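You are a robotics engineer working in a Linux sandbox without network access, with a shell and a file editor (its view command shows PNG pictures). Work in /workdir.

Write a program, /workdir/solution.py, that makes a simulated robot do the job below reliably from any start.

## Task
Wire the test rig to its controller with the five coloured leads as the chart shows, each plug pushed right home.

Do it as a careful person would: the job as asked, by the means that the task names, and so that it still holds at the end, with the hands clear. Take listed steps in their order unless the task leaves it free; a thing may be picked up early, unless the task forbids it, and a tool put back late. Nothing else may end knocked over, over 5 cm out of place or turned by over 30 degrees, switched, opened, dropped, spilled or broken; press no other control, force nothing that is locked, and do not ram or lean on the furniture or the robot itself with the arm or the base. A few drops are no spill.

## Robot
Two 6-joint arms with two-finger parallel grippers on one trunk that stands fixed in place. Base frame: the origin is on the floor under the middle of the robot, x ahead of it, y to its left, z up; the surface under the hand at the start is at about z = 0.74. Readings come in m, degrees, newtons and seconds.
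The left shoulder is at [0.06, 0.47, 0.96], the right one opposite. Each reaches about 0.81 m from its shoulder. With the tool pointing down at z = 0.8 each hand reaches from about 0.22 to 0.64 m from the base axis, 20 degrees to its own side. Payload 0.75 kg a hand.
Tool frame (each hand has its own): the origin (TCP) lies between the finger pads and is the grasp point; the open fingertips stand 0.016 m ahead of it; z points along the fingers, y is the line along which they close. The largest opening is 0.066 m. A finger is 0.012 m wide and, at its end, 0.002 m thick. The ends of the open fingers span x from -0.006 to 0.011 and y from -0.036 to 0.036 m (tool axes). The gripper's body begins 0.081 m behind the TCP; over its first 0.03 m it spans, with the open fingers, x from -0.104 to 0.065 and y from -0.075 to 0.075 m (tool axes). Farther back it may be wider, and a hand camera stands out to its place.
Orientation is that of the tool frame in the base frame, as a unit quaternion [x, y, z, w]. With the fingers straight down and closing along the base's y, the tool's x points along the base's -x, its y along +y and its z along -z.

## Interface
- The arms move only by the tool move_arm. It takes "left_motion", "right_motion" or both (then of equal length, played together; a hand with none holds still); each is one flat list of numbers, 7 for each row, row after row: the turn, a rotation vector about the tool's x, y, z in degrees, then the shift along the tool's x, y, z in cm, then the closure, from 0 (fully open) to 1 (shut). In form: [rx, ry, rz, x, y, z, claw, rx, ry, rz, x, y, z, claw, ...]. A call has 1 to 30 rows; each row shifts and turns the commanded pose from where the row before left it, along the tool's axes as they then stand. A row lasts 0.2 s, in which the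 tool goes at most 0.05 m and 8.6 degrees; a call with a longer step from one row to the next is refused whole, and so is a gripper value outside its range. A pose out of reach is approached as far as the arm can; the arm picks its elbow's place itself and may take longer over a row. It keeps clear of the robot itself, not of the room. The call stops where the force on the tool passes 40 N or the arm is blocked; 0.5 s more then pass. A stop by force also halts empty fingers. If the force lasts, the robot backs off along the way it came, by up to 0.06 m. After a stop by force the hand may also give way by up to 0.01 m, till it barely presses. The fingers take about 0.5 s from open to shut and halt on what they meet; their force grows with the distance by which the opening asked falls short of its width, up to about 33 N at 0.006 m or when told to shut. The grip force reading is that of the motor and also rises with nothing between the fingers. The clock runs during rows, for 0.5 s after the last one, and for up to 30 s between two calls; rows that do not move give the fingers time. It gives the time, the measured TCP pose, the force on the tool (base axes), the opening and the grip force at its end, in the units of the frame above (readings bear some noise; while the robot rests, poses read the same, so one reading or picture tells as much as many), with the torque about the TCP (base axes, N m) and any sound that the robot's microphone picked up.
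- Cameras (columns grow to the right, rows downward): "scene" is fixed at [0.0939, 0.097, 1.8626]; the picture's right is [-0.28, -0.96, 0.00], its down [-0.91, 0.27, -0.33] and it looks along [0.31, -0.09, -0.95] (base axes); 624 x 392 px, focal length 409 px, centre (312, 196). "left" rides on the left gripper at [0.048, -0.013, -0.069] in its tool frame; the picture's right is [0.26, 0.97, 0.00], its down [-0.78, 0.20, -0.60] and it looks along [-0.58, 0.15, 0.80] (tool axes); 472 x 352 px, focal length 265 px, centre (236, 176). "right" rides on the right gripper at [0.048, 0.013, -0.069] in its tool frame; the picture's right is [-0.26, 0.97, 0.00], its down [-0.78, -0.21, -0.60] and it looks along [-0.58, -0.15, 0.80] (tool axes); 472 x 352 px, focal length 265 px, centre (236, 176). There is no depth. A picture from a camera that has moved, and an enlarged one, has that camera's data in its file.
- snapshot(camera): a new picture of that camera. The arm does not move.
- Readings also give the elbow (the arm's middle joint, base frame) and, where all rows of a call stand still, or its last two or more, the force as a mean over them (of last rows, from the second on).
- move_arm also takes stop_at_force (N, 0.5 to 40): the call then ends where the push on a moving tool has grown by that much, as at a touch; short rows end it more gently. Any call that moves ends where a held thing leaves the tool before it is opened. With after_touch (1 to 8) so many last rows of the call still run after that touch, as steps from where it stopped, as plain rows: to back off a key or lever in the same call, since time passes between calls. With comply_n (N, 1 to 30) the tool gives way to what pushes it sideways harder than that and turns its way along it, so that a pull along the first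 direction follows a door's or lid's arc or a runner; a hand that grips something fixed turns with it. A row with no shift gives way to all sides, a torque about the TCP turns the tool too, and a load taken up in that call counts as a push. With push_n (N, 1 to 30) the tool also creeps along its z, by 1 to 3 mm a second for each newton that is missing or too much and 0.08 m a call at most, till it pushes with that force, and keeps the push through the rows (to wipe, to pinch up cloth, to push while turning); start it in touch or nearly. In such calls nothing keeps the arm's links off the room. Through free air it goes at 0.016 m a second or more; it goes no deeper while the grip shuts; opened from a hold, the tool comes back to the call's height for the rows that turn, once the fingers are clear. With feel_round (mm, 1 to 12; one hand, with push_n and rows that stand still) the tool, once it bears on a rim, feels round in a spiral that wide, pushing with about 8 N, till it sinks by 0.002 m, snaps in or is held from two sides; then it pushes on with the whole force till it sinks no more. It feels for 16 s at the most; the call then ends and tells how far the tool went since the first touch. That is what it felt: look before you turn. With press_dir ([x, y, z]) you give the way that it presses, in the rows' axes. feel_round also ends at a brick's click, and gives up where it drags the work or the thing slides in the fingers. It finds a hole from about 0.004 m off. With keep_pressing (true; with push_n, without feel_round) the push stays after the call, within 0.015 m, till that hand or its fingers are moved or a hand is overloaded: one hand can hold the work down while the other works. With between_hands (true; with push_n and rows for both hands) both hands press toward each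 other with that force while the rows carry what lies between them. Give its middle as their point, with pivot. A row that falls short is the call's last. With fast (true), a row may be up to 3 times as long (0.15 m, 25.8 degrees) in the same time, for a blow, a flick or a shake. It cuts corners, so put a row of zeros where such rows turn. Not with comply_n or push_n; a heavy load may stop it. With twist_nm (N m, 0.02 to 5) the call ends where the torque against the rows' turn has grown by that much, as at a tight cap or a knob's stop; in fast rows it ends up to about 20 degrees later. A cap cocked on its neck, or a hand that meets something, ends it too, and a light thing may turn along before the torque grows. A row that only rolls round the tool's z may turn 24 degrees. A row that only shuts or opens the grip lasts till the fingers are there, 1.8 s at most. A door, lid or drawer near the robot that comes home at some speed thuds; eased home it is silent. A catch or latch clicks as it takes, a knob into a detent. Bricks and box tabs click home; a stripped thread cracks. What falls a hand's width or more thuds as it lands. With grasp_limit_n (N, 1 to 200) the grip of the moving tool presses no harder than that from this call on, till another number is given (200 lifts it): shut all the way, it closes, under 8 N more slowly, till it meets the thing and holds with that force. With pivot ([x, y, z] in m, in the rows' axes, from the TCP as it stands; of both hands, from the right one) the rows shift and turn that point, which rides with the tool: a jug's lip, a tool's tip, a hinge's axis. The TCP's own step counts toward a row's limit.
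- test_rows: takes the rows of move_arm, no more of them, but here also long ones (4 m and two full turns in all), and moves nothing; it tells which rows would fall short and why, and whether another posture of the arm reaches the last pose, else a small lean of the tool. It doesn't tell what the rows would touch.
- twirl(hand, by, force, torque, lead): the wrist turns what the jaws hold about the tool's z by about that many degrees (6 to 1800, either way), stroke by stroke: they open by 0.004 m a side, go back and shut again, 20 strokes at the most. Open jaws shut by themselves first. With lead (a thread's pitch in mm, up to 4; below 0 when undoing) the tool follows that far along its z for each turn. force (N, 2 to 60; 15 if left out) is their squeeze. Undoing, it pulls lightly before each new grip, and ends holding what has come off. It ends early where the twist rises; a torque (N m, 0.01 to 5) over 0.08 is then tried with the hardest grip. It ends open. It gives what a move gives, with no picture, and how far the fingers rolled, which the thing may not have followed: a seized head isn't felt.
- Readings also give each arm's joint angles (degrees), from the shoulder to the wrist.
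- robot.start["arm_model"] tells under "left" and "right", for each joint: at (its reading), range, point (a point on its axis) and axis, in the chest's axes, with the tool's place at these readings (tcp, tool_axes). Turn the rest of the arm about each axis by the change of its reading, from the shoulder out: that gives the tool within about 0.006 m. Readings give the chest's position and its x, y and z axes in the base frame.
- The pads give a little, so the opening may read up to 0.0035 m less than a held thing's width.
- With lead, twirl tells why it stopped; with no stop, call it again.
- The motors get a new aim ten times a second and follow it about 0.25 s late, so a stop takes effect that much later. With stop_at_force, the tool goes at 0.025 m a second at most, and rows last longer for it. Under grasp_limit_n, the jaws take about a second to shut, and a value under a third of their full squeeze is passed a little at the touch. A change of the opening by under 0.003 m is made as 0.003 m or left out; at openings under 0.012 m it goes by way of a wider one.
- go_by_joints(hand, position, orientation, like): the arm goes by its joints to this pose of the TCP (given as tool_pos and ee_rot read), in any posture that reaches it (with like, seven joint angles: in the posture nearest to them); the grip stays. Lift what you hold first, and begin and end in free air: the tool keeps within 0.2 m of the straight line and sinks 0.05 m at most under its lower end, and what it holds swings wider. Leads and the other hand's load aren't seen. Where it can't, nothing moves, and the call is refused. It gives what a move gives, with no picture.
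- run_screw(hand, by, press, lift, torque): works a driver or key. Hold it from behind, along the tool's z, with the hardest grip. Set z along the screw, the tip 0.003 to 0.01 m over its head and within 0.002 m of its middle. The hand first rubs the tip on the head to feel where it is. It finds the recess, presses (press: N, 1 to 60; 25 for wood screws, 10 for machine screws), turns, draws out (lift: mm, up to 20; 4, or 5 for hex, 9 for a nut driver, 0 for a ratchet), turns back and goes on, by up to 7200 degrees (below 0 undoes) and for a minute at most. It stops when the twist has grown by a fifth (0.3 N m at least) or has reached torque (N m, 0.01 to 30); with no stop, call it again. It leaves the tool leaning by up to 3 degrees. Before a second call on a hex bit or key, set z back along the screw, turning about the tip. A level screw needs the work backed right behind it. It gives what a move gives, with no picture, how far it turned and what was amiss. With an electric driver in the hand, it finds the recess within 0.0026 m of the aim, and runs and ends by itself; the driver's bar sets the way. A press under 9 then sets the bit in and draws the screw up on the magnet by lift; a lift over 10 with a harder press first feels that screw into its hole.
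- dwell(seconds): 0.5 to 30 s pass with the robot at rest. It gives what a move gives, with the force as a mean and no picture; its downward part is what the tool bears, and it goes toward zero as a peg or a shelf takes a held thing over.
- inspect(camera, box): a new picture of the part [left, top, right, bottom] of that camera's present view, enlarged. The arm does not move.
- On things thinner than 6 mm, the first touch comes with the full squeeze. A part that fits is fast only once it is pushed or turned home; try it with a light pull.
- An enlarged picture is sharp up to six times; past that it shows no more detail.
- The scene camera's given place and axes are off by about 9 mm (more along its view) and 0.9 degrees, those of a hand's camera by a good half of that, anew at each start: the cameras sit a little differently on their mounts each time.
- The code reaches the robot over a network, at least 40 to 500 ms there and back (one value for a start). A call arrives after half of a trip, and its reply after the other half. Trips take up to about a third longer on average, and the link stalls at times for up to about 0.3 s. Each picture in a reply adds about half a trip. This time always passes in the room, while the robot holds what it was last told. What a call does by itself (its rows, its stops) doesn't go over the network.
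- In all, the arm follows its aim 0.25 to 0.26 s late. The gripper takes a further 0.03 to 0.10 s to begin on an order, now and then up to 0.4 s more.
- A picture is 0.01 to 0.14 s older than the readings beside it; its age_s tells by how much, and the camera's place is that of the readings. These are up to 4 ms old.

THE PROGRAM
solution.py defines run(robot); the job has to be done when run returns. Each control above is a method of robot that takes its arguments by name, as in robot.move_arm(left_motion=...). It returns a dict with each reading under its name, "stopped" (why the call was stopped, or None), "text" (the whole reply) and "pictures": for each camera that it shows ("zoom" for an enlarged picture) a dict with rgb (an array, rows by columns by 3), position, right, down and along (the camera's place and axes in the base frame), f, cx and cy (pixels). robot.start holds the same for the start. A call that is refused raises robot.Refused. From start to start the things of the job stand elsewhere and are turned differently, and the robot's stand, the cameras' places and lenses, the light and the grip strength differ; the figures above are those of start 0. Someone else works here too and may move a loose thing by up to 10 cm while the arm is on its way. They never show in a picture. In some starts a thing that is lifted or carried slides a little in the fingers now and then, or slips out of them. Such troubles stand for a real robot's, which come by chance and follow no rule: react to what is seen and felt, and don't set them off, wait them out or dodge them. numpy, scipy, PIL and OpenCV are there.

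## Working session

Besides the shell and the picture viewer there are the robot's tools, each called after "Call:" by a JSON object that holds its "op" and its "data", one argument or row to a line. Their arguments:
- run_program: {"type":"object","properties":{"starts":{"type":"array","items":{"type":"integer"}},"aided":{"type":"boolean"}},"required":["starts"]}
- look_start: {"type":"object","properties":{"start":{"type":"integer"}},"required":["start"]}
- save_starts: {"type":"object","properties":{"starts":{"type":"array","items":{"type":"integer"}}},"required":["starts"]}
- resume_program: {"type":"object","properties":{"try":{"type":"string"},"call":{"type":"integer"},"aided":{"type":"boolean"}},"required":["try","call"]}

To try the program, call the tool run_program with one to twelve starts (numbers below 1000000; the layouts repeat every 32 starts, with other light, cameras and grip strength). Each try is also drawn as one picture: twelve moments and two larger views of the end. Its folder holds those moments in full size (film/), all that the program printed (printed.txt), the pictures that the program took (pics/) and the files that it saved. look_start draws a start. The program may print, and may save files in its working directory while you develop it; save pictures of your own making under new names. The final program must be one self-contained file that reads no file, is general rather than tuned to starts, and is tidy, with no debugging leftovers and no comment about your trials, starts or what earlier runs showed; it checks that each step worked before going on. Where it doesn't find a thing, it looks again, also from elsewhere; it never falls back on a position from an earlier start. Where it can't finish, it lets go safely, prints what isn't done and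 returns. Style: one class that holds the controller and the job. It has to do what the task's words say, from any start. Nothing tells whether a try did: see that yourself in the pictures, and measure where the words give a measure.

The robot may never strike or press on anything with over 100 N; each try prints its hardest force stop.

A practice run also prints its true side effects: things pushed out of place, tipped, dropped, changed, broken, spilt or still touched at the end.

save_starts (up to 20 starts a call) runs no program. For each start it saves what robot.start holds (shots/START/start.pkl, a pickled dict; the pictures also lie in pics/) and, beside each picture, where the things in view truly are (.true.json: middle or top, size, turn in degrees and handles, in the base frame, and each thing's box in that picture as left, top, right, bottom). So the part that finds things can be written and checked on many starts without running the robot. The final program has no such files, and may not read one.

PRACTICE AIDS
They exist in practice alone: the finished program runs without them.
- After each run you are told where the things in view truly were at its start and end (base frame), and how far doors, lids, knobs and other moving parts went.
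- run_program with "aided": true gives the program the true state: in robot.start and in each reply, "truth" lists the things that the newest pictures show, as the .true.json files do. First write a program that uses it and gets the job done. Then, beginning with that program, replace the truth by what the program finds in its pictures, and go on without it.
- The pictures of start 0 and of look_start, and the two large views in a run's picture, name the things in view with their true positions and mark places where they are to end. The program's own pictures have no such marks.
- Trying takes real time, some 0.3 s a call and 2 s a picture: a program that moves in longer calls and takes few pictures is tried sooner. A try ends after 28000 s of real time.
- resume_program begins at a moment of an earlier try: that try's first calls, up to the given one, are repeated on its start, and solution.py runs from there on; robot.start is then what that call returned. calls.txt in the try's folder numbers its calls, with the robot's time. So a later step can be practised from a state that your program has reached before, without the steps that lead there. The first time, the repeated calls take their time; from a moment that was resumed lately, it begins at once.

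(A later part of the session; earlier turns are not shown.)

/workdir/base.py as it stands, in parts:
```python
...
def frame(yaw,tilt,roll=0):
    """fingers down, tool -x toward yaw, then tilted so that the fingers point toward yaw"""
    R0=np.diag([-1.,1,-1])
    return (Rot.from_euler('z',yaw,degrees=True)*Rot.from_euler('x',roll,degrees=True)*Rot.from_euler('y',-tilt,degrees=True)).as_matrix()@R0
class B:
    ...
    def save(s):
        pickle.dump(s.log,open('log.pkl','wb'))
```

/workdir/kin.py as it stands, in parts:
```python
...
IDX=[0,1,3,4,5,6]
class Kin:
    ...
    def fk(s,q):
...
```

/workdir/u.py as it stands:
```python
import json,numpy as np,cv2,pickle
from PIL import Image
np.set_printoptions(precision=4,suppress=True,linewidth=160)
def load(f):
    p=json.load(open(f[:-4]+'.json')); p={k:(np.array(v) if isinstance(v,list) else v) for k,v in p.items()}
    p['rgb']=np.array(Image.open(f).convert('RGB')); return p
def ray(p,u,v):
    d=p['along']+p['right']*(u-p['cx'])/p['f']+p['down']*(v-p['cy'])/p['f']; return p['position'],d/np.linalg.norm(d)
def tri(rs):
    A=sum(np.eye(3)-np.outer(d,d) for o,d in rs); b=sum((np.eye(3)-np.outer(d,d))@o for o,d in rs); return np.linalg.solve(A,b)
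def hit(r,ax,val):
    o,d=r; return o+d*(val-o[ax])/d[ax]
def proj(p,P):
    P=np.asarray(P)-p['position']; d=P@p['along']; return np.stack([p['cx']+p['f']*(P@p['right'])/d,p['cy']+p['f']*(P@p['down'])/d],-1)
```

View /workdir/v/m.png

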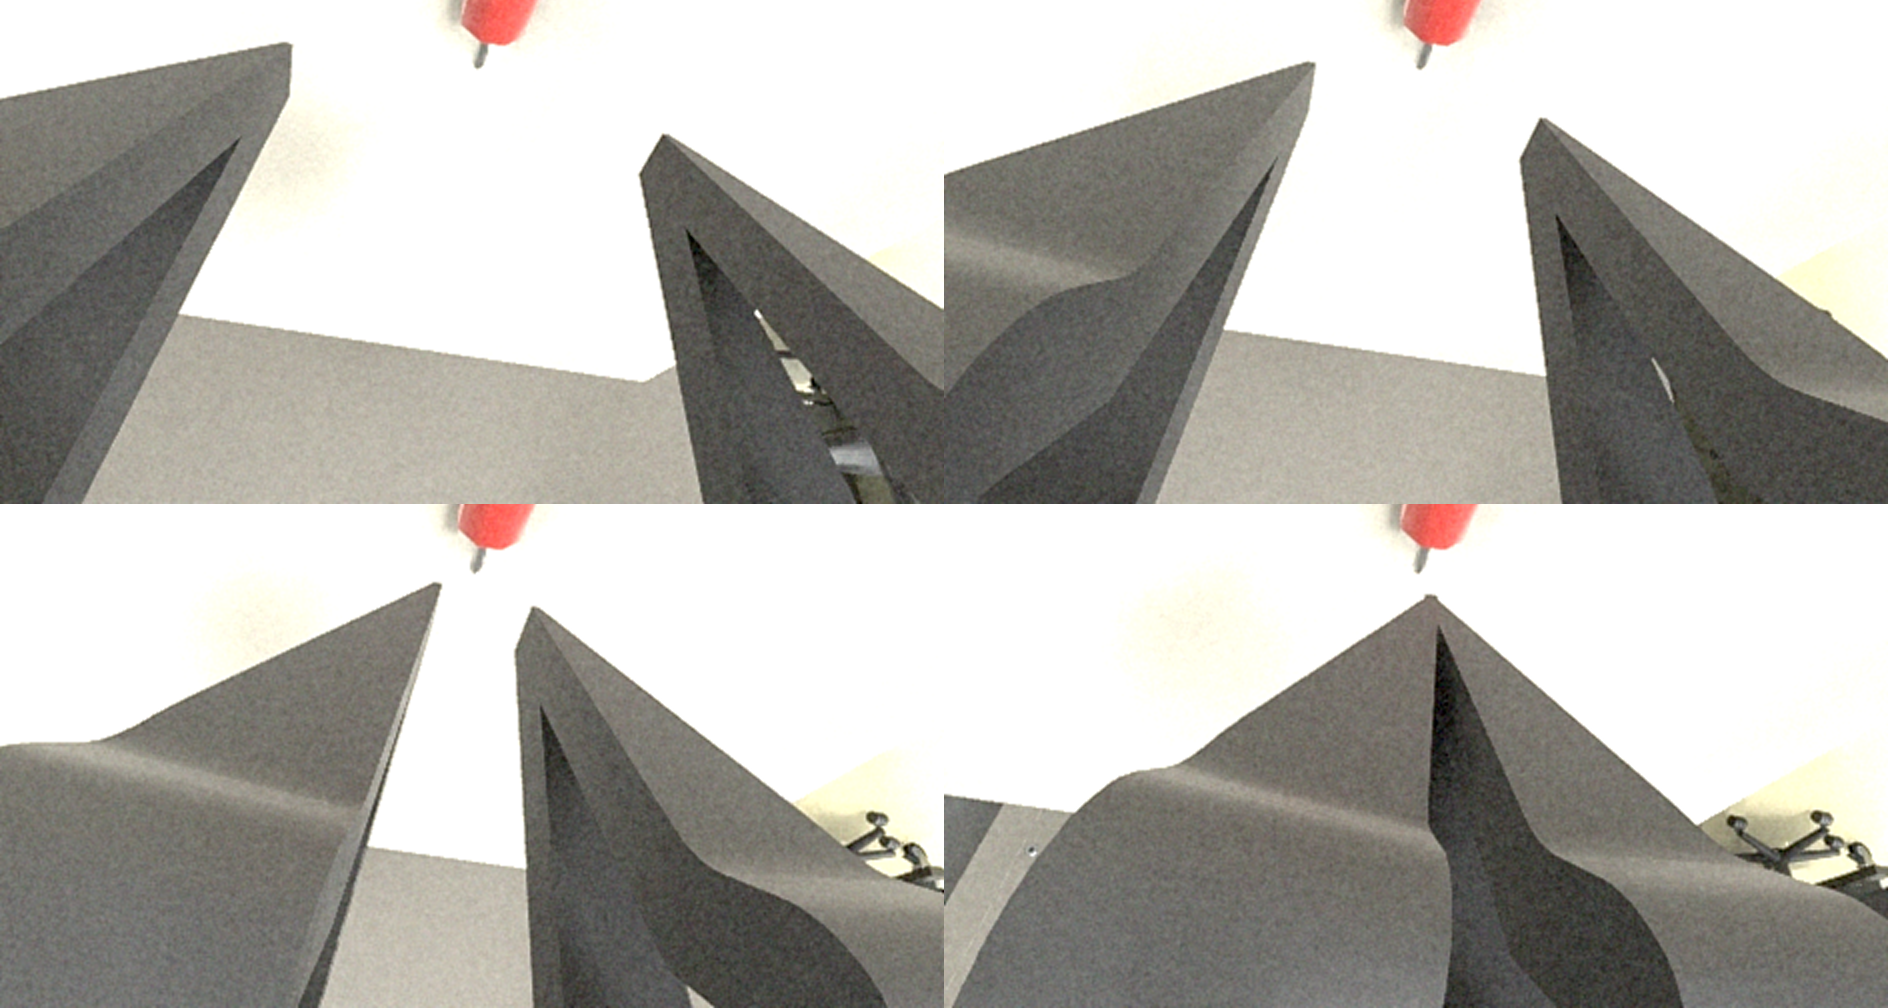

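```bash
cd /workdir; cat > ef.py <<'E'
"""offline edge fitting with free model dimensions"""
from u import *
from scipy.optimize import least_squares
from scipy.spatial.transform import Rotation as Rot
def axes(p): return np.stack([p['right'],p['down'],p['along']],1)
def pr(p,R,t,X):
    c=(X-t)@R; return np.stack([p['cx']+p['f']*c[...,0]/c[...,2],p['cy']+p['f']*c[...,1]/c[...,2]],-1)
def search(img,uv,n,reach,thr):
    s=np.arange(-reach-1,reach+1.01,0.5)
    q=(uv[:,None]+s[None,:,None]*n[:,None]-0.5).astype('f4')
    prof=cv2.remap(img,q[...,0],q[...,1],cv2.INTER_LINEAR,borderMode=cv2.BORDER_CONSTANT,borderValue=np.nan)
    g=np.nan_to_num(prof[:,:-2]-prof[:,2:],nan=0); ss=s[1:-1]
    k=np.argmax((g*np.exp(-0.5*(ss/reach)**2))[:,1:-1],1)+1; i=np.arange(len(k))
    a,b,c=g[i,k-1],g[i,k],g[i,k+1]
    off=ss[k]+0.5*np.clip(0.5*(a-c)/np.minimum(a-2*b+c,-1e-6),-1,1)
    return uv+off[:,None]*n,b>thr
def mount(p,st,h):
    T=Rot.from_quat(st[h+'_ee_rot']).as_matrix(); return T.T@axes(p),T.T@(p['position']-np.array(st[h+'_tool_pos']))
def draw(p,uv,ok=None,sc=2):
    im=cv2.resize(p['rgb'],None,fx=sc,fy=sc,interpolation=cv2.INTER_CUBIC)
    for i,q in enumerate(uv):
        if np.abs(q).max()<5000: cv2.circle(im,(int(q[0]*sc),int(q[1]*sc)),1,(0,255,255) if ok is None or ok[i] else (255,0,255),-1)
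    return im
E
python3 - <<'E'
from ef import *
st=pickle.load(open('shots/0/start.pkl','rb'))
for h in('left','right'): print(*mount(st['pictures'][h],st,h),sep='\n')
Rm,tm=mount(st['pictures']['left'],st,'left')
D='runs/005_start0/pics/'
ps=[(load(D+n+'_left.png'),w) for n,w in (('006',.066),('008',.04),('010',.0161),('012',0))]
def segs(m,w):
    t,xc,yc,xd,xb=m; out=[]
    for s in(-1,1):
        A=np.array([.006,s*(w/2+t),.016]);A2=np.array([.006,s*w/2,.016]);B=np.array([xb,s*w/2,.016]);C=np.array([xc,s*(w/2+yc),-.014]);Dd=np.array([xd,s*w/2,-.014])
        k=np.linspace(.08,1,14)[:,None]
        L=[(A,C,-s)]+([(B,Dd,s)] if w>.01 else [])+([(A2,B,s)] if w>.03 or (w>.01 and s>0) else [])
        for a,b,sg in L:
            kk=k if b is not B else np.linspace(.2,.8,6)[:,None]
            out.append((a+kk*(b-a),np.tile((b-a)*sg*.01,(len(kk),1))))
    return np.vstack([o[0] for o in out]),np.vstack([o[1] for o in out])
x=np.r_[np.zeros(6),.0015,.016,.012,-.008,-.006]
def P(x,p,w):
    X,T=segs(x[6:],w);R=Rot.from_rotvec(x[3:6]).as_matrix()@Rm
    uv=pr(p,R,tm+x[:3],X);t=pr(p,R,tm+x[:3],X+T)-uv;t/=np.linalg.norm(t,axis=1)[:,None]
    return uv,np.stack([-t[:,1],t[:,0]],1)
for reach in(25,15,8,4,2,2):
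    M=[]
    for p,w in ps:
        img=-cv2.GaussianBlur(p['rgb'].astype('f4').mean(2),(0,0),.6); uv,n=P(x,p,w); M.append((*search(img,uv,n,reach,8),n))
    f=lambda x:np.concatenate([(((P(x,p,w)[0]-e)*n).sum(1))[ok] for (p,w),(e,ok,n) in zip(ps,M)]+[x[3:6]/.02,x[:3]/.02])
    o=least_squares(f,x,loss='soft_l1',x_scale=.001);x=o.x;print(x*1000,o.fun.std(),len(o.fun))
Image.fromarray(np.hstack([draw(p,P(x,p,w)[0],M[i][1],1) for i,(p,w) in enumerate(ps)])).save('v/m.png')
E
```

```text
[[ 0.255  -0.7774 -0.575 ]
 [ 0.967   0.2046  0.1521]
 [-0.0007 -0.5948  0.8039]]
[ 0.0474 -0.0115 -0.0677]
[[-0.2572 -0.778  -0.5733]
 [ 0.9664 -0.2052 -0.155 ]
 [ 0.0029 -0.5939  0.8045]]
[ 0.0484  0.0128 -0.0708]
[ 1.6218  0.0585  4.1849 25.0299 -3.848  13.7611 -1.7629 13.1222 11.8388 -8.666  -4.2321] 1.383547062528613 215
[ 1.5618 -0.4764  3.8051 25.8387  0.4228  1.9121  0.1076 12.7765 11.7744 -8.5611 -4.5776] 1.3524698446376708 230
[ 1.634  -0.5833  3.7879 25.0017 -0.5363  1.1568  0.0816 12.7677 11.7583 -8.4324 -4.6327] 1.3422000719676253 232
[ 1.6246 -0.7793  3.8217 23.3084 -0.4746  0.0842  0.0971 12.734  11.8746 -8.4353 -4.6137] 1.1291446870927395 229
[ 1.5987 -1.1214  3.9036 20.5133 -0.6947 -1.9792  0.1224 12.6356 12.0728 -8.5413 -4.5389] 0.8943798722647767 223
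[ 1.5507 -1.1437  3.893  20.2931 -0.1884 -2.096   0.1264 12.6133 12.0655 -8.5687 -4.543 ] 0.8978932656769149 223
```

View /workdir/v/m.png

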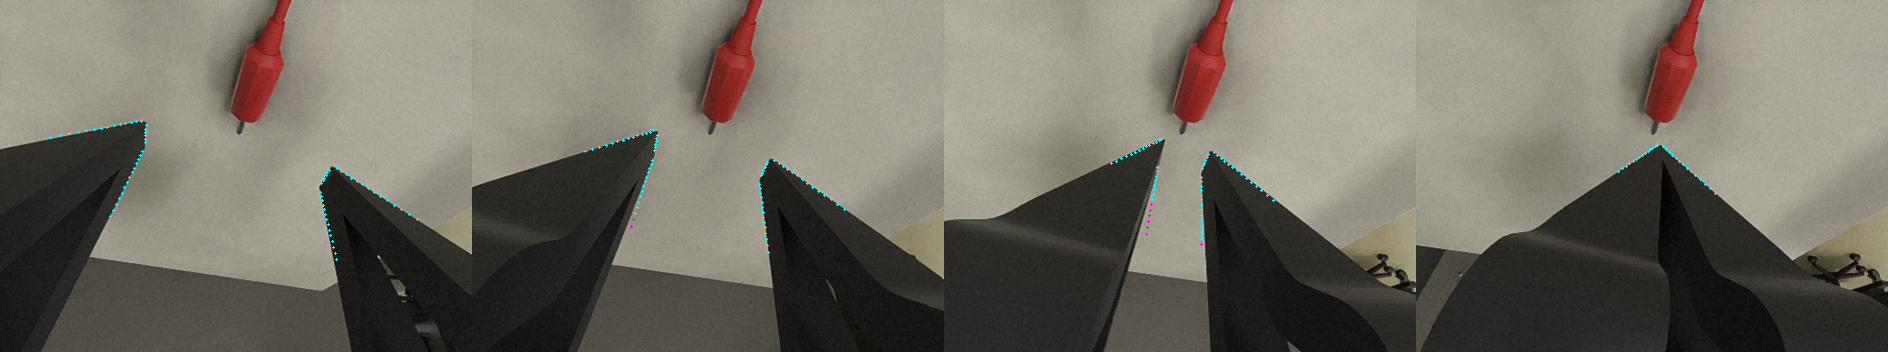

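```bash
cd /workdir; python3 - <<'E'
from ef import *
A=[]
for s in range(32):
    st=pickle.load(open(f'shots/{s}/start.pkl','rb'))
    A.append(np.r_[mount(st['pictures']['left'],st,'left')[1],mount(st['pictures']['right'],st,'right')[1],np.degrees(Rot.from_matrix(mount(st['pictures']['left'],st,'left')[0]).as_rotvec())/1000]*1000)
print(np.mean(A,0),np.std(A,0))
st=pickle.load(open('shots/0/start.pkl','rb'))
Rm,tm=mount(st['pictures']['left'],st,'left')
D='runs/005_start0/pics/'
ps=[(load(D+n+'_left.png'),w) for n,w in (('006',.066),('008',.04),('010',.0161),('012',0))]
def segs(m,w):
    t,xc,yc,xd,xb,yd,y0=m; out=[]
    for s in(-1,1):
        A=np.array([.006,s*(w/2+t),.016]);A2=np.array([.006,s*(w/2+y0),.016]);B=np.array([xb,s*(w/2+y0),.016]);C=np.array([xc,s*(w/2+yc),-.014]);Dd=np.array([xd,s*(w/2+yd),-.014])
        k=np.linspace(.08,1,14)[:,None]
        L=[(A,C,-s)]+([(B,Dd,s)] if w>.01 else [])+([(A2,B,s)] if w>.03 or (w>.01 and s>0) else [])
        for a,b,sg in L:
            kk=k if b is not B else np.linspace(.2,.8,6)[:,None]
            out.append((a+kk*(b-a),np.tile((b-a)*sg*.01,(len(kk),1))))
    return np.vstack([o[0] for o in out]),np.vstack([o[1] for o in out])
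x=np.r_[np.zeros(6),.0015,.016,.012,-.008,-.006,.001,0]
def P(x,p,w,Rm=Rm,tm=tm):
    X,T=segs(x[6:],w);R=Rot.from_rotvec(x[3:6]).as_matrix()@Rm
    uv=pr(p,R,tm+x[:3],X);t=pr(p,R,tm+x[:3],X+T)-uv;t/=np.linalg.norm(t,axis=1)[:,None]
    return uv,np.stack([-t[:,1],t[:,0]],1)
for reach in(25,15,8,4,2,2):
    M=[]
    for p,w in ps:
        img=-cv2.GaussianBlur(p['rgb'].astype('f4').mean(2),(0,0),.6); uv,n=P(x,p,w); M.append((*search(img,uv,n,reach,8),n))
    f=lambda x:np.concatenate([(((P(x,p,w)[0]-e)*n).sum(1))[ok] for (p,w),(e,ok,n) in zip(ps,M)]+[x[3:6]/.005,x[:3]/.02])
    o=least_squares(f,x,loss='soft_l1',x_scale=.001);x=o.x
print(x*1000,o.fun.std(),len(o.fun))
m=x[6:];A=[]
for s in range(32):
  st=pickle.load(open(f'shots/{s}/start.pkl','rb'))
  for h in('left','right'):
    p=st['pictures'][h];R,t=mount(p,st,h);y=np.zeros(6);img=-cv2.GaussianBlur(p['rgb'].astype('f4').mean(2),(0,0),.6)
    for reach in(25,15,8,4,2):
        uv,n=P(np.r_[y,m],p,.066,R,t);e,ok=search(img,uv,n,reach,8)
        o=least_squares(lambda y:np.r_[((P(np.r_[y,m],p,.066,R,t)[0]-e)*n).sum(1)[ok],y[3:]/.002,y[:3]/.02],y,loss='soft_l1',x_scale=.001);y=o.x
    A.append(np.r_[y*1000,o.fun.std(),ok.sum()])
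A=np.array(A);print(A[::2].mean(0),A[1::2].mean(0),A.std(0),A.min(0),A.max(0),sep='\n')
E
```

```text
[ 47.5926 -12.94   -68.169   47.7315  12.7724 -70.4039 -31.1519 -23.9644  72.4424] [0.7769 0.8612 0.3798 0.7319 0.2982 0.5994 0.0886 0.077  0.0755]
[  1.6471  -2.2688   4.2903  10.0997   0.0226  -5.3586   0.6676  12.3     13.242  -14.3126  -4.2689   2.6155  -0.1066] 0.5590235444294047 232
[-1.8917 -0.0699 -2.2511  0.103  -0.3583 -1.2886  0.4882 64.4062]
[ -3.6128  -0.9947   3.094   -0.5621  -0.4087 -10.7139   1.4958  62.7188]
[ 4.2594  3.8787  6.0568  1.2016  0.5903 33.509   2.3602  9.9481]
[ -10.6586  -14.603   -11.6357   -2.5822   -2.2051 -170.1007    0.1929   25.    ]
[10.4869 10.028  15.4463  2.4444  1.0863 25.0608 12.9427 68.    ]
```

```bash
cd /workdir; python3 - <<'E'
from ef import *
for s in (0,14):
  d=pickle.load(open(f'runs/006_start{s}/data.pkl','rb'))
  for q in d['pics']:
    if q['cam']!='scene':
        R,t=mount(q['pic'],q['st'],q['cam']); print(s,q['cam'],q['tag'],t*1000,np.degrees(Rot.from_matrix(R).as_rotvec()).round(2),q['pic']['age_s'])
E
```

```text
0 left over [ 48.607  -11.4858 -67.3825] [-31.14 -24.29  72.66] 0.091
0 left over [ 47.9127 -10.9166 -68.1068] [-30.96 -23.81  72.55] 0.106
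0 left near [ 47.8239 -12.9229 -67.5492] [-30.79 -23.5   72.32] 0.111
0 left near [ 48.3118 -10.1867 -68.4607] [-30.97 -23.89  72.44] 0.092
0 left near [ 48.5656 -10.3404 -68.484 ] [-30.95 -23.88  72.39] 0.108
0 left plug [ 47.2617 -13.3727 -67.2627] [-31.35 -23.73  72.42] 0.092
0 left plug [ 47.3456 -13.3226 -67.6608] [-31.28 -23.83  72.44] 0.087
0 right over [ 47.5515  13.17   -69.6338] [-25.77 -33.43 100.52] 0.106
0 right over [ 46.8595  12.8326 -69.7975] [-25.53 -33.26 100.94] 0.087
0 right near [ 47.3779  13.6632 -70.3923] [-25.29 -33.17 100.99] 0.089
0 right near [ 48.0975  12.2235 -71.0614] [-25.58 -33.3  100.81] 0.104
0 right near [ 47.2148  11.6577 -70.8652] [-25.58 -33.25 100.76] 0.096
0 right plug [ 47.9078  12.767  -70.2022] [-25.44 -33.78 100.84] 0.091
0 right plug [ 47.9111  12.2112 -70.5472] [-25.55 -33.65 100.8 ] 0.095
14 left over [ 48.6396 -13.2361 -67.4755] [-30.88 -24.52  72.69] 0.044
14 left over [ 48.1801 -14.0461 -68.1141] [-31.05 -24.01  72.32] 0.03
14 left near [ 47.9174 -14.5934 -67.9701] [-30.96 -23.91  72.36] 0.036
14 left near [ 48.5247 -13.0149 -67.9623] [-31.01 -24.14  72.48] 0.031
14 left near [ 48.2348 -13.0471 -67.9846] [-30.91 -24.01  72.32] 0.056
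14 left plug [ 49.6251 -13.257  -68.6962] [-31.17 -23.91  72.47] 0.025
14 left plug [ 49.5053 -13.1854 -68.6313] [-31.05 -23.92  72.52] 0.044
14 right over [ 46.872   12.9402 -69.4325] [-25.86 -33.61 100.4 ] 0.04
14 right over [ 45.9886  13.1772 -69.0073] [-25.51 -33.48 100.79] 0.046
14 right near [ 46.3447  13.1416 -70.4771] [-25.28 -33.15 101.03] 0.024
14 right near [ 46.9277  12.0496 -70.7031] [-25.47 -33.42 100.87] 0.023
14 right near [ 47.248   11.7837 -70.4291] [-25.43 -33.49 100.81] 0.029
14 right plug [ 47.548   13.4959 -70.5695] [-25.64 -33.63 101.08] 0.034
14 right plug [ 47.6045  13.1643 -70.2902] [-25.67 -33.62 100.96] 0.026
```

```bash
cd /workdir; python3 - <<'E'
from ef import *
from kin import *
for s in (0,14):
  d=pickle.load(open(f'runs/006_start{s}/data.pkl','rb'))
  for q in d['pics']:
    h=q['cam']
    if h!='scene':
        k=Kin(d['start'],h); j=np.array(q['st'][h+'_joint angles'])[IDX]; p,R,_,_=k.fk(np.radians(j)); T=Rot.from_quat(q['st'][h+'_ee_rot']).as_matrix()
        print(s,h,j,'read-fk',((q['st'][h+'_tool_pos']-p)*1000).round(1),np.degrees(Rot.from_matrix(T@R.T).as_rotvec()).round(1),'cam in fk',(R.T@(q['pic']['position']-p)*1000).round(1),np.degrees(Rot.from_matrix(R.T@axes(q['pic'])).as_rotvec()).round(2))
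E
```

```text
0 left [ 60.1  -3.  134.3 -63.9  42.9 108.6] read-fk [ 0.3  0.6 -0.1] [ 0.1  0.  -0.1] cam in fk [ 48.5 -10.8 -67.1] [-31.12 -24.32  72.79]
0 left [ 47.6   5.9 127.  -61.2  33.1  95.6] read-fk [ 0.1  0.  -0.7] [ 0.   0.1 -0. ] cam in fk [ 48.3 -10.9 -67.6] [-30.93 -23.74  72.59]
0 left [ 47.4  21.4 104.5 -28.7  40.6  67. ] read-fk [ 0.3 -0.4  0.7] [-0.1 -0.1 -0.1] cam in fk [ 47.4 -13.2 -68. ] [-30.75 -23.66  72.32]
0 left [ 40.3  16.9 114.6 -28.7  34.1  62.1] read-fk [0.4 0.2 0.2] [ 0.  -0.   0.1] cam in fk [ 47.8 -10.1 -68.5] [-31.03 -23.84  72.38]
0 left [ 21.1   4.3 130.9 -21.5  22.4  39.5] read-fk [ 0.5  0.2 -0.2] [0.  0.  0.1] cam in fk [ 48.1 -10.3 -68.1] [-31.   -23.8   72.32]
0 left [ 44.2  16.  123.2 -17.3  55.  145.6] read-fk [0.2 0.3 0.1] [ 0.1  0.  -0. ] cam in fk [ 47.  -13.5 -67.2] [-31.41 -23.77  72.45]
0 left [ 38.6  34.3  91.5 -17.1  67.4 136.2] read-fk [-0.1  0.  -0.3] [ 0.   0.  -0.1] cam in fk [ 47.5 -13.1 -67.4] [-31.29 -23.9   72.53]
0 right [ 67.7   9.7 117.1 -58.   50.  106.5] read-fk [ 0.2 -0.1  0.2] [ 0.1 -0.   0. ] cam in fk [ 47.3  13.1 -69.7] [-25.82 -33.4  100.59]
0 right [ 56.9  16.6 111.  -53.8  42.2  93.8] read-fk [ 0.3 -0.2  0.5] [-0.1  0.  -0.1] cam in fk [ 46.3  12.8 -70. ] [-25.43 -33.33 100.93]
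0 right [ 54.7  32.7  84.9 -26.5  50.3  69.4] read-fk [ 0.  -0.2  0.1] [-0. -0.  0.] cam in fk [ 47.3  13.5 -70.4] [-25.28 -33.18 100.93]
0 right [ 49.5  26.   99.5 -27.6  42.8  68.2] read-fk [ 0.2 -0.1  0.5] [-0.  -0.   0.1] cam in fk [ 47.7  12.1 -71.4] [-25.61 -33.27 100.7 ]
0 right [ 35.6  11.6 120.4 -28.7  30.2  58.8] read-fk [-0.   0.3  0.2] [ 0.  -0.  -0.1] cam in fk [ 47.2  12.  -71.1] [-25.58 -33.28 100.81]
0 right [ 46.2  10.2 133.7 -17.5  51.3 148.6] read-fk [ 0.3 -0.  -0.2] [ 0.1  0.  -0. ] cam in fk [ 47.9  13.1 -70. ] [-25.37 -33.76 100.86]
0 right [ 23.9  24.4 108.8 -22.2  56.1 127.2] read-fk [ 0.3 -0.  -0.2] [0.  0.1 0.1] cam in fk [ 48.   12.4 -70.3] [-25.56 -33.63 100.69]
14 left [ 60.4  -3.4 134.1 -63.4  43.  107.5] read-fk [0.  0.5 0.3] [ 0.  -0.1  0.1] cam in fk [ 48.5 -12.9 -67.6] [-31.04 -24.51  72.64]
14 left [ 47.4   5.7 127.1 -59.9  33.2  94.4] read-fk [-0.  -0.3  0.1] [-0.1 -0.   0. ] cam in fk [ 48.1 -14.3 -68.2] [-31.05 -24.05  72.25]
14 left [ 47.5  21.3 104.9 -28.9  39.8  67.2] read-fk [ 0.1 -0.3  0.6] [-0.1  0.   0. ] cam in fk [ 47.5 -14.9 -68.5] [-30.9  -23.91  72.29]
14 left [ 40.   16.5 115.1 -29.   34.   62.5] read-fk [-0.3  0.1 -0.2] [0.1 0.1 0. ] cam in fk [ 48.7 -13.  -68. ] [-30.98 -24.02  72.54]
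14 left [ 21.7   5.  129.9 -22.5  22.9  40.6] read-fk [-0.2  0.3 -0.4] [0.  0.1 0.1] cam in fk [ 48.5 -12.9 -67.8] [-30.96 -23.89  72.25]
14 left [ 66.4  28.  102.5  -9.7  67.6 158.7] read-fk [-0.3  0.2  0.1] [-0.  -0.  -0.1] cam in fk [ 49.4 -12.9 -68.8] [-31.1  -23.94  72.55]
14 left [ 45.7  43.5  74.  -14.4  76.6 139.6] read-fk [-0.1 -0.3  0.6] [-0.1 -0.  -0. ] cam in fk [ 49.5 -13.1 -69.4] [-30.99 -23.89  72.54]
14 right [ 67.5   9.8 117.2 -57.7  50.3 106.2] read-fk [0.2 0.  0.3] [ 0.2  0.  -0.1] cam in fk [ 46.4  13.  -69.5] [-25.85 -33.58 100.56]
14 right [ 57.1  16.6 110.8 -54.1  42.   94.4] read-fk [ 0.3 -0.2  0.4] [ 0.1 -0.  -0. ] cam in fk [ 45.5  13.  -69.1] [-25.56 -33.49 100.83]
14 right [ 54.8  32.9  84.7 -26.3  50.5  69.3] read-fk [-0.3  0.1  0.2] [-0.  0. -0.] cam in fk [ 46.5  13.2 -70.8] [-25.22 -33.17 101.02]
14 right [ 49.2  25.9  99.6 -27.6  42.7  67.7] read-fk [-0.   0.   0.1] [ 0.1 -0.1  0. ] cam in fk [ 47.   12.  -70.8] [-25.58 -33.45 100.89]
14 right [ 35.9  11.  120.3 -28.2  31.   58.3] read-fk [-0.2 -0.3 -0.4] [-0.  0.  0.] cam in fk [ 47.5  11.5 -70.2] [-25.41 -33.47 100.8 ]
14 right [ 13.2   9.1 136.  -29.1  43.2 126.3] read-fk [-0. -0.  0.] [-0.1 -0.   0.1] cam in fk [ 47.6  13.4 -70.6] [-25.72 -33.63 101.04]
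14 right [ 12.9  19.9 115.1 -25.5  50.4 120.1] read-fk [-0.2  0.   0.1] [0.  0.1 0.1] cam in fk [ 47.6  13.  -70.4] [-25.62 -33.65 100.85]
```

```bash
cd /workdir; cat > lay.py <<'E'
from ef import *
out={}
for s in range(32):
    st=pickle.load(open(f'shots/{s}/start.pkl','rb')); p=dict(st['pictures']['scene'])
    T=json.load(open(f'shots/{s}/pics/000_scene.true.json'))['things']
    pl=[t for t in T if 'plug' in t['name'] and 'box' in t]
    X=np.array([t['centre'] for t in pl]); U=np.array([[(t['box'][0]+t['box'][2])/2,(t['box'][1]+t['box'][3])/2] for t in pl])
    R0=axes(p)
    o=least_squares(lambda x:np.r_[(pr(p,Rot.from_rotvec(x[:3]).as_matrix()@R0,p['position']+x[3:],X)-U).ravel()/.5,x[:3]/.01,x[3:]/.007],np.zeros(6),loss='soft_l1')
    R=Rot.from_rotvec(o.x[:3]).as_matrix()@R0;t=p['position']+o.x[3:]
    xs=np.arange(.4,.9,.002);ys=np.arange(-.6,.2,.002);G=np.stack(list(np.meshgrid(xs,ys,indexing='ij'))+[np.full((len(xs),len(ys)),.865)],-1)
    uv=pr(p,R,t,G).astype('f4')-.5;im=cv2.remap(p['rgb'],uv[...,0],uv[...,1],1)
    f=cv2.GaussianBlur(im.astype('f4'),(0,0),1);m=((f[...,2]-f[...,0])/(f.sum(2)+10)>.05)&(f[...,1]>.75*f[...,2])&(f.mean(2)<130)
    m=cv2.morphologyEx(cv2.morphologyEx(m.astype('u1'),cv2.MORPH_CLOSE,np.ones((7,7))),cv2.MORPH_OPEN,np.ones((7,7)))
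    n,l,stt,_=cv2.connectedComponentsWithStats(m);k=1+np.argmax(stt[1:,4]);P=G[l==k]
    rear=[(y,P[np.abs(P[:,1]-y)<.001,0].max()) for y in np.unique(P[:,1])[20:-20]];rear=np.array(rear);a=np.polyfit(rear[:,0],rear[:,1],1)
    x=np.median(rear[:,1])-.16;Q=P[P[:,0]>x+.1]
    yl=Q[:,1].min()+.34 if t[1]>Q[:,1].mean() else Q[:,1].max()
    out[s]=(x,yl)
    near=[(t['name'][:3],round(x-t['centre'][0],3),round(t['centre'][1]-yl,2)) for t in T if 'plug' in t['name'] and (x-t['centre'][0]<.085 or x-t['centre'][0]>.295)]
    print(s,f'{x:.3f} {yl:.3f} yaw {-np.degrees(a[0]):.1f}',' '.join(f'{n}({float(d)},{float(y)})' for n,d,y in near))
pickle.dump(out,open('lay.pkl','wb'))
E
python3 lay.py
```

```text
0 0.546 0.006 yaw -0.4 blu(0.056,0.24)
1 0.542 0.008 yaw -0.2 yel(0.03,0.33) yel(0.023,-0.32) gre(0.051,-0.25) blu(0.046,-0.4)
2 0.496 -0.092 yaw 0.1 red(0.072,0.47) yel(0.059,0.39) yel(0.078,-0.26)
3 0.544 0.008 yaw -0.3 yel(0.03,0.35) blu(0.063,-0.36)
4 0.496 0.004 yaw 0.1 yel(0.061,-0.37) blu(0.038,-0.28)
5 0.544 0.008 yaw -0.3 red(0.03,-0.23) yel(0.054,-0.34)
6 0.544 0.008 yaw -0.4 yel(0.022,0.22) blu(0.038,0.45)
7 0.544 0.054 yaw -0.4 red(0.046,-0.41) yel(0.061,0.35) gre(0.058,-0.21) blu(0.016,0.25)
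8 0.544 0.008 yaw -0.2 yel(0.032,0.26) yel(0.0,-0.39) blu(0.083,0.42)
9 0.544 0.004 yaw 0.3 red(0.046,0.49) red(0.018,-0.18) yel(0.058,0.37) yel(0.032,-0.27) blu(0.071,-0.36)
10 0.546 0.008 yaw -0.1 yel(0.058,0.34) yel(0.052,-0.31)
11 0.386 0.088 yaw -24.6 red(0.043,0.18) red(0.054,-0.51) bla(0.05,0.26) bla(0.013,-0.36) yel(-0.033,0.25) yel(-0.038,-0.4) blu(0.017,0.17)
12 0.496 0.004 yaw -0.1 red(0.051,0.26) red(0.068,-0.43) yel(0.031,-0.34) blu(0.078,0.41)
13 0.494 0.010 yaw 0.2 yel(0.083,0.28) yel(0.062,-0.36)
14 0.496 -0.104 yaw 0.5 red(0.081,0.52) red(0.029,-0.18) yel(0.033,0.28) yel(0.067,-0.36) blu(0.056,0.37)
15 0.492 -0.040 yaw -0.1 red(0.057,-0.21)
16 0.496 -0.046 yaw -0.3 red(0.034,-0.2) yel(0.038,0.25)
17 0.544 0.008 yaw -0.2 red(0.062,0.27) red(0.054,-0.43) yel(0.025,0.35) yel(0.04,-0.29)
18 0.542 0.006 yaw -0.1 yel(0.055,0.29) yel(0.053,-0.36)
19 0.490 -0.090 yaw 0.5 yel(0.061,0.42) yel(0.072,-0.23)
20 0.546 0.006 yaw -0.1 yel(0.061,0.38) yel(0.081,-0.27)
21 0.496 -0.042 yaw 0.3 yel(0.082,0.39) blu(0.028,-0.41)
22 0.494 0.004 yaw 0.2 red(0.038,0.32) yel(0.054,-0.34)
23 0.542 0.000 yaw -0.1 blu(0.046,-0.25)
24 0.494 0.058 yaw -0.0 red(0.058,0.26) yel(0.025,0.41) yel(0.033,-0.24)
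25 0.494 -0.042 yaw -0.1 yel(0.051,0.37) yel(0.038,-0.28)
26 0.546 0.006 yaw -0.2 yel(0.05,0.37) yel(0.049,-0.28)
27 0.542 0.056 yaw -0.2 red(0.035,-0.38) yel(0.083,0.4) yel(0.03,-0.24) blu(0.034,0.24)
28 0.494 -0.048 yaw -0.2 red(0.041,-0.18) yel(0.074,0.32) yel(0.08,-0.32)
29 0.544 0.006 yaw -0.1 red(0.076,0.46) yel(0.055,0.23) yel(0.039,-0.42)
30 0.494 -0.042 yaw -0.2 yel(0.028,0.29) yel(0.068,-0.36) blu(0.037,0.42)
31 0.496 -0.042 yaw 0.3 yel(0.074,0.23) yel(0.059,-0.42)
```

```bash
cd /workdir; cat base.py > solution.py; cat >> solution.py <<'E'
import io,contextlib
def run(robot):
    b=B(robot); pics=[]
    def go(h,p,R):
        with contextlib.redirect_stdout(io.StringIO()): r=b.go(h,p,R)
        if r['stopped']: print(h,p,r['stopped'])
    def pic(tag,h,box=None):
        r=robot.snapshot(camera=h) if box is None else robot.inspect(camera=h,box=box)
        pics.append(dict(tag=tag,cam=h,pic=list(r['pictures'].values())[0],st={k:v for k,v in b.st.items() if k not in('pictures','truth','text')},truth=r.get('truth')))
    b.claw['left']=0.6
    go('left',[0.33,0.2,0.88],frame(0,0))
    go('right',[0.33,-0.2,1.0],frame(80,0))
    go('right',[0.33,-0.12,1.0],frame(80,55))
    pic('side','right')
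    go('left',[0.33,0.2,0.88],frame(90,0))
    pic('back','right')
    go('left',[0.33,0.2,0.88],frame(0,0))
    go('left',[0.33,0.2,0.88],frame(-90,0))
    pic('front','right')
    pickle.dump(dict(start={k:v for k,v in robot.start.items()},pics=pics),open('data.pkl','wb'))
E
```

```text
(no output)
```

Call:
{"op": "run_program", "data": {
  "starts": [0]
}}

```text
start 0: the program ran to its end; ended at 18 s after 9 calls; force stops 0; side effects: none; picture: runs/007_start0/film.png
truly, at the start (base frame, m): red lead middle [0.388, 0.094, 0.743]; red plug middle [0.4, 0.445, 0.748], turned -1.0 degrees; red plug middle [0.376, -0.256, 0.748], turned -1.0 degrees; black lead middle [0.284, -0.011, 0.743]; black plug middle [0.303, 0.315, 0.748], turned -2.0 degrees; black plug middle [0.265, -0.337, 0.748], turned -2.0 degrees; yellow lead middle [0.448, -0.063, 0.745]; yellow plug middle [0.45, 0.261, 0.748], turned 2.0 degrees; yellow plug middle [0.445, -0.387, 0.748], turned 179.0 degrees; green lead middle [0.367, -0.096, 0.743]; green plug middle [0.363, 0.264, 0.748], turned 2.0 degrees; green plug middle [0.374, -0.456, 0.748], turned 2.0 degrees; blue lead middle [0.451, -0.089, 0.743]; blue plug middle [0.49, 0.245, 0.748], turned -6.0 degrees; blue plug middle [0.407, -0.421, 0.748], turned 177.0 degrees
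truly, at the end (base frame, m): red lead middle [0.388, 0.094, 0.743]; red plug middle [0.4, 0.445, 0.748], turned -1.0 degrees; red plug middle [0.376, -0.256, 0.748], turned -1.0 degrees; black lead middle [0.284, -0.011, 0.743]; black plug middle [0.303, 0.315, 0.748], turned -2.0 degrees; black plug middle [0.265, -0.337, 0.748], turned -2.0 degrees; yellow lead middle [0.448, -0.063, 0.745]; yellow plug middle [0.45, 0.261, 0.748], turned 2.0 degrees; green lead middle [0.367, -0.096, 0.743]; green plug middle [0.363, 0.264, 0.748], turned 2.0 degrees; blue lead middle [0.451, -0.089, 0.743]; blue plug middle [0.49, 0.245, 0.748], turned -6.0 degrees
```

```bash
cd /workdir; python3 - <<'E'
from ef import *
import glob
d=pickle.load(open(sorted(glob.glob('runs/*/data.pkl'))[-1],'rb'));ims=[]
for q in d['pics']:
    p=q['pic'];T=Rot.from_quat(q['st']['left_ee_rot']).as_matrix();t=np.array(q['st']['left_tool_pos'])
    a,z=np.meshgrid(np.arange(-.13,.13,.0005),np.arange(-.2,.03,.0005));X=np.zeros(a.shape+(3,));X[...,2]=z;X[...,0 if q['tag']=='side' else 1]=a
    uv=proj(p,X@T.T+t).astype('f4')-.5;im=cv2.remap(p['rgb'],uv[...,0],uv[...,1],2);im=(255*(im/255)**.6).astype('u1')
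    for k in range(-12,13,2): im[:,260+k*20:261+k*20][::3]=(255,0,0) if k else (0,0,255)
    for k in range(0,23,2): im[k*20,::3]=(255,0,0) if k!=20 else (0,0,255)
    ims.append(im)
Image.fromarray(np.hstack(ims)).save('v/m.png')
E
```

```text
(no output)
```

View /workdir/v/m.png

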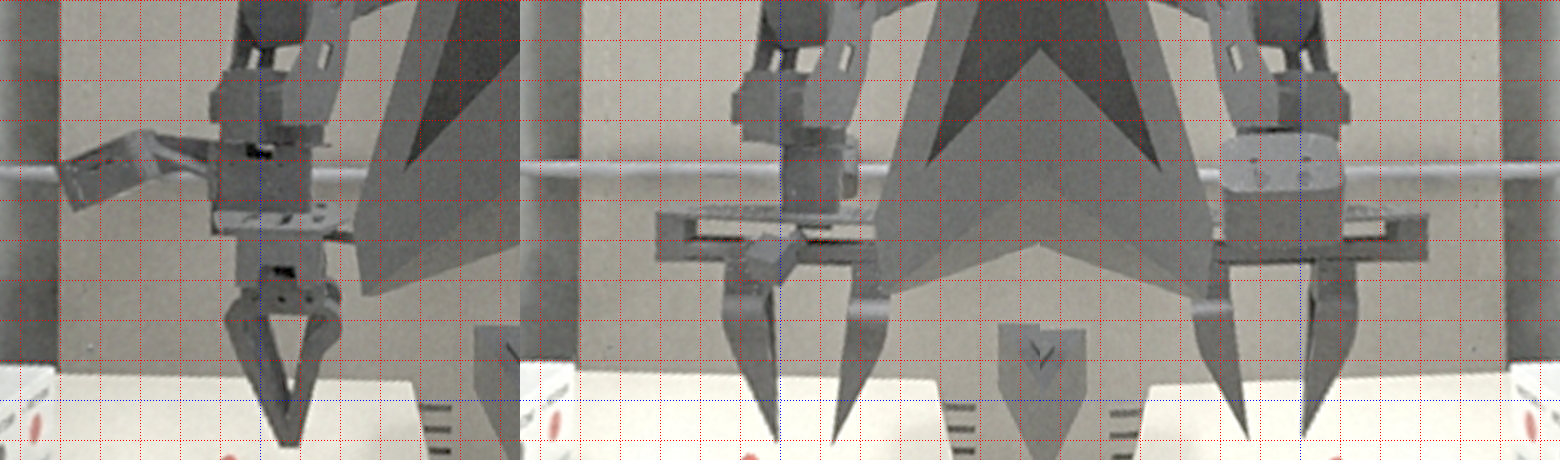

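```bash
cd /workdir; cat base.py > solution.py; cat >> solution.py <<'E'
import io,contextlib
def run(robot):
    b=B(robot); pics=[]
    def go(h,p,R):
        with contextlib.redirect_stdout(io.StringIO()): r=b.go(h,p,R)
        if r['stopped']: print(h,p,r['stopped'])
    def pic(tag,h,box=None):
        r=robot.snapshot(camera=h) if box is None else robot.inspect(camera=h,box=box)
        pics.append(dict(tag=tag,cam=h,pic=list(r['pictures'].values())[0],st={k:v for k,v in b.st.items() if k not in('pictures','truth','text')},truth=r.get('truth')))
        return pics[-1]['pic']
    def zoom(tag,h,X,w):
        c=pic('wide',h); P=np.array(X)-c['position']; d=P@c['along']; u=c['cx']+c['f']*P@c['right']/d; v=c['cy']+c['f']*P@c['down']/d
        u=float(np.clip(u,w,472-w)); v=float(np.clip(v,w*.746,352-w*.746))
        pic(tag,h,[int(u-w),int(v-w*.746),int(u+w),int(v+w*.746)])
    go('left',[0.4,0.35,0.9],frame(0,0))
    go('left',[0.43,0.45,0.795],frame(0,0)); zoom('red','left',[0.4,0.445,0.748],95)
    go('left',[0.39,0.27,0.795],frame(0,0)); zoom('green','left',[0.363,0.264,0.748],95)
    for y in (0.41,0.38,0.345,0.30,0.255,0.22,0.18,0.105):
        go('left',[0.49,y,0.86],frame(0,25)); pic('rig','left')
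    for y in (0.105,0.255,0.345,0.41):
        go('left',[0.51,y,0.80],frame(0,25)); pic('rig','left',[118,60,354,236])
    go('left',[0.35,0.35,0.95],frame(0,0))
    for y in (-0.08,-0.13,-0.17,-0.23,-0.29):
        go('right',[0.49,y,0.86],frame(0,25)); pic('ctl','right')
    for y in (-0.295,-0.175,-0.095):
        go('right',[0.51,y,0.80],frame(0,25)); pic('ctl','right',[118,60,354,236])
    pickle.dump(dict(start={k:v for k,v in robot.start.items()},pics=pics),open('data.pkl','wb'))
E
```

```text
(no output)
```

Call:
{"op": "run_program", "data": {
  "starts": [0],
  "aided": true
}}

```text
start 0: the program ran to its end; ended at 38 s after 48 calls; force stops 0; side effects: none; picture: runs/008_start0/film.png
truly, at the start (base frame, m): red lead middle [0.388, 0.094, 0.743]; red plug middle [0.4, 0.445, 0.748], turned -1.0 degrees; red plug middle [0.376, -0.256, 0.748], turned -1.0 degrees; black lead middle [0.284, -0.011, 0.743]; black plug middle [0.303, 0.315, 0.748], turned -2.0 degrees; black plug middle [0.265, -0.337, 0.748], turned -2.0 degrees; yellow lead middle [0.448, -0.063, 0.745]; yellow plug middle [0.45, 0.261, 0.748], turned 2.0 degrees; yellow plug middle [0.445, -0.387, 0.748], turned 179.0 degrees; green lead middle [0.367, -0.096, 0.743]; green plug middle [0.363, 0.264, 0.748], turned 2.0 degrees; green plug middle [0.374, -0.456, 0.748], turned 2.0 degrees; blue lead middle [0.451, -0.089, 0.743]; blue plug middle [0.49, 0.245, 0.748], turned -6.0 degrees; blue plug middle [0.407, -0.421, 0.748], turned 177.0 degrees
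truly, at the end (base frame, m): red lead middle [0.388, 0.094, 0.743]; red plug middle [0.376, -0.256, 0.748], turned -1.0 degrees; black lead middle [0.284, -0.011, 0.743]; black plug middle [0.303, 0.315, 0.748], turned -2.0 degrees; black plug middle [0.265, -0.337, 0.748], turned -2.0 degrees; yellow lead middle [0.448, -0.063, 0.745]; yellow plug middle [0.45, 0.261, 0.748], turned 2.0 degrees; yellow plug middle [0.445, -0.387, 0.748], turned 179.0 degrees; green lead middle [0.367, -0.096, 0.743]; green plug middle [0.363, 0.264, 0.748], turned 2.0 degrees; blue lead middle [0.451, -0.089, 0.743]; blue plug middle [0.49, 0.245, 0.748], turned -6.0 degrees; blue plug middle [0.407, -0.421, 0.748], turned 177.0 degrees
```

```bash
cd /workdir; python3 - <<'E'
from ef import *
import glob
d=pickle.load(open(sorted(glob.glob('runs/*/data.pkl'))[-1],'rb'));P=[q['pic']['rgb'] for q in d['pics']]
top=np.hstack([cv2.resize(P[i],None,fx=2,fy=2,interpolation=2) for i in (1,3)])
Image.fromarray(np.vstack([top,np.hstack([P[i] for i in (5,9,13,14)]),np.hstack([P[i] for i in (15,16,19,22)])])).save('v/m.png')
E
```

```text
(no output)
```

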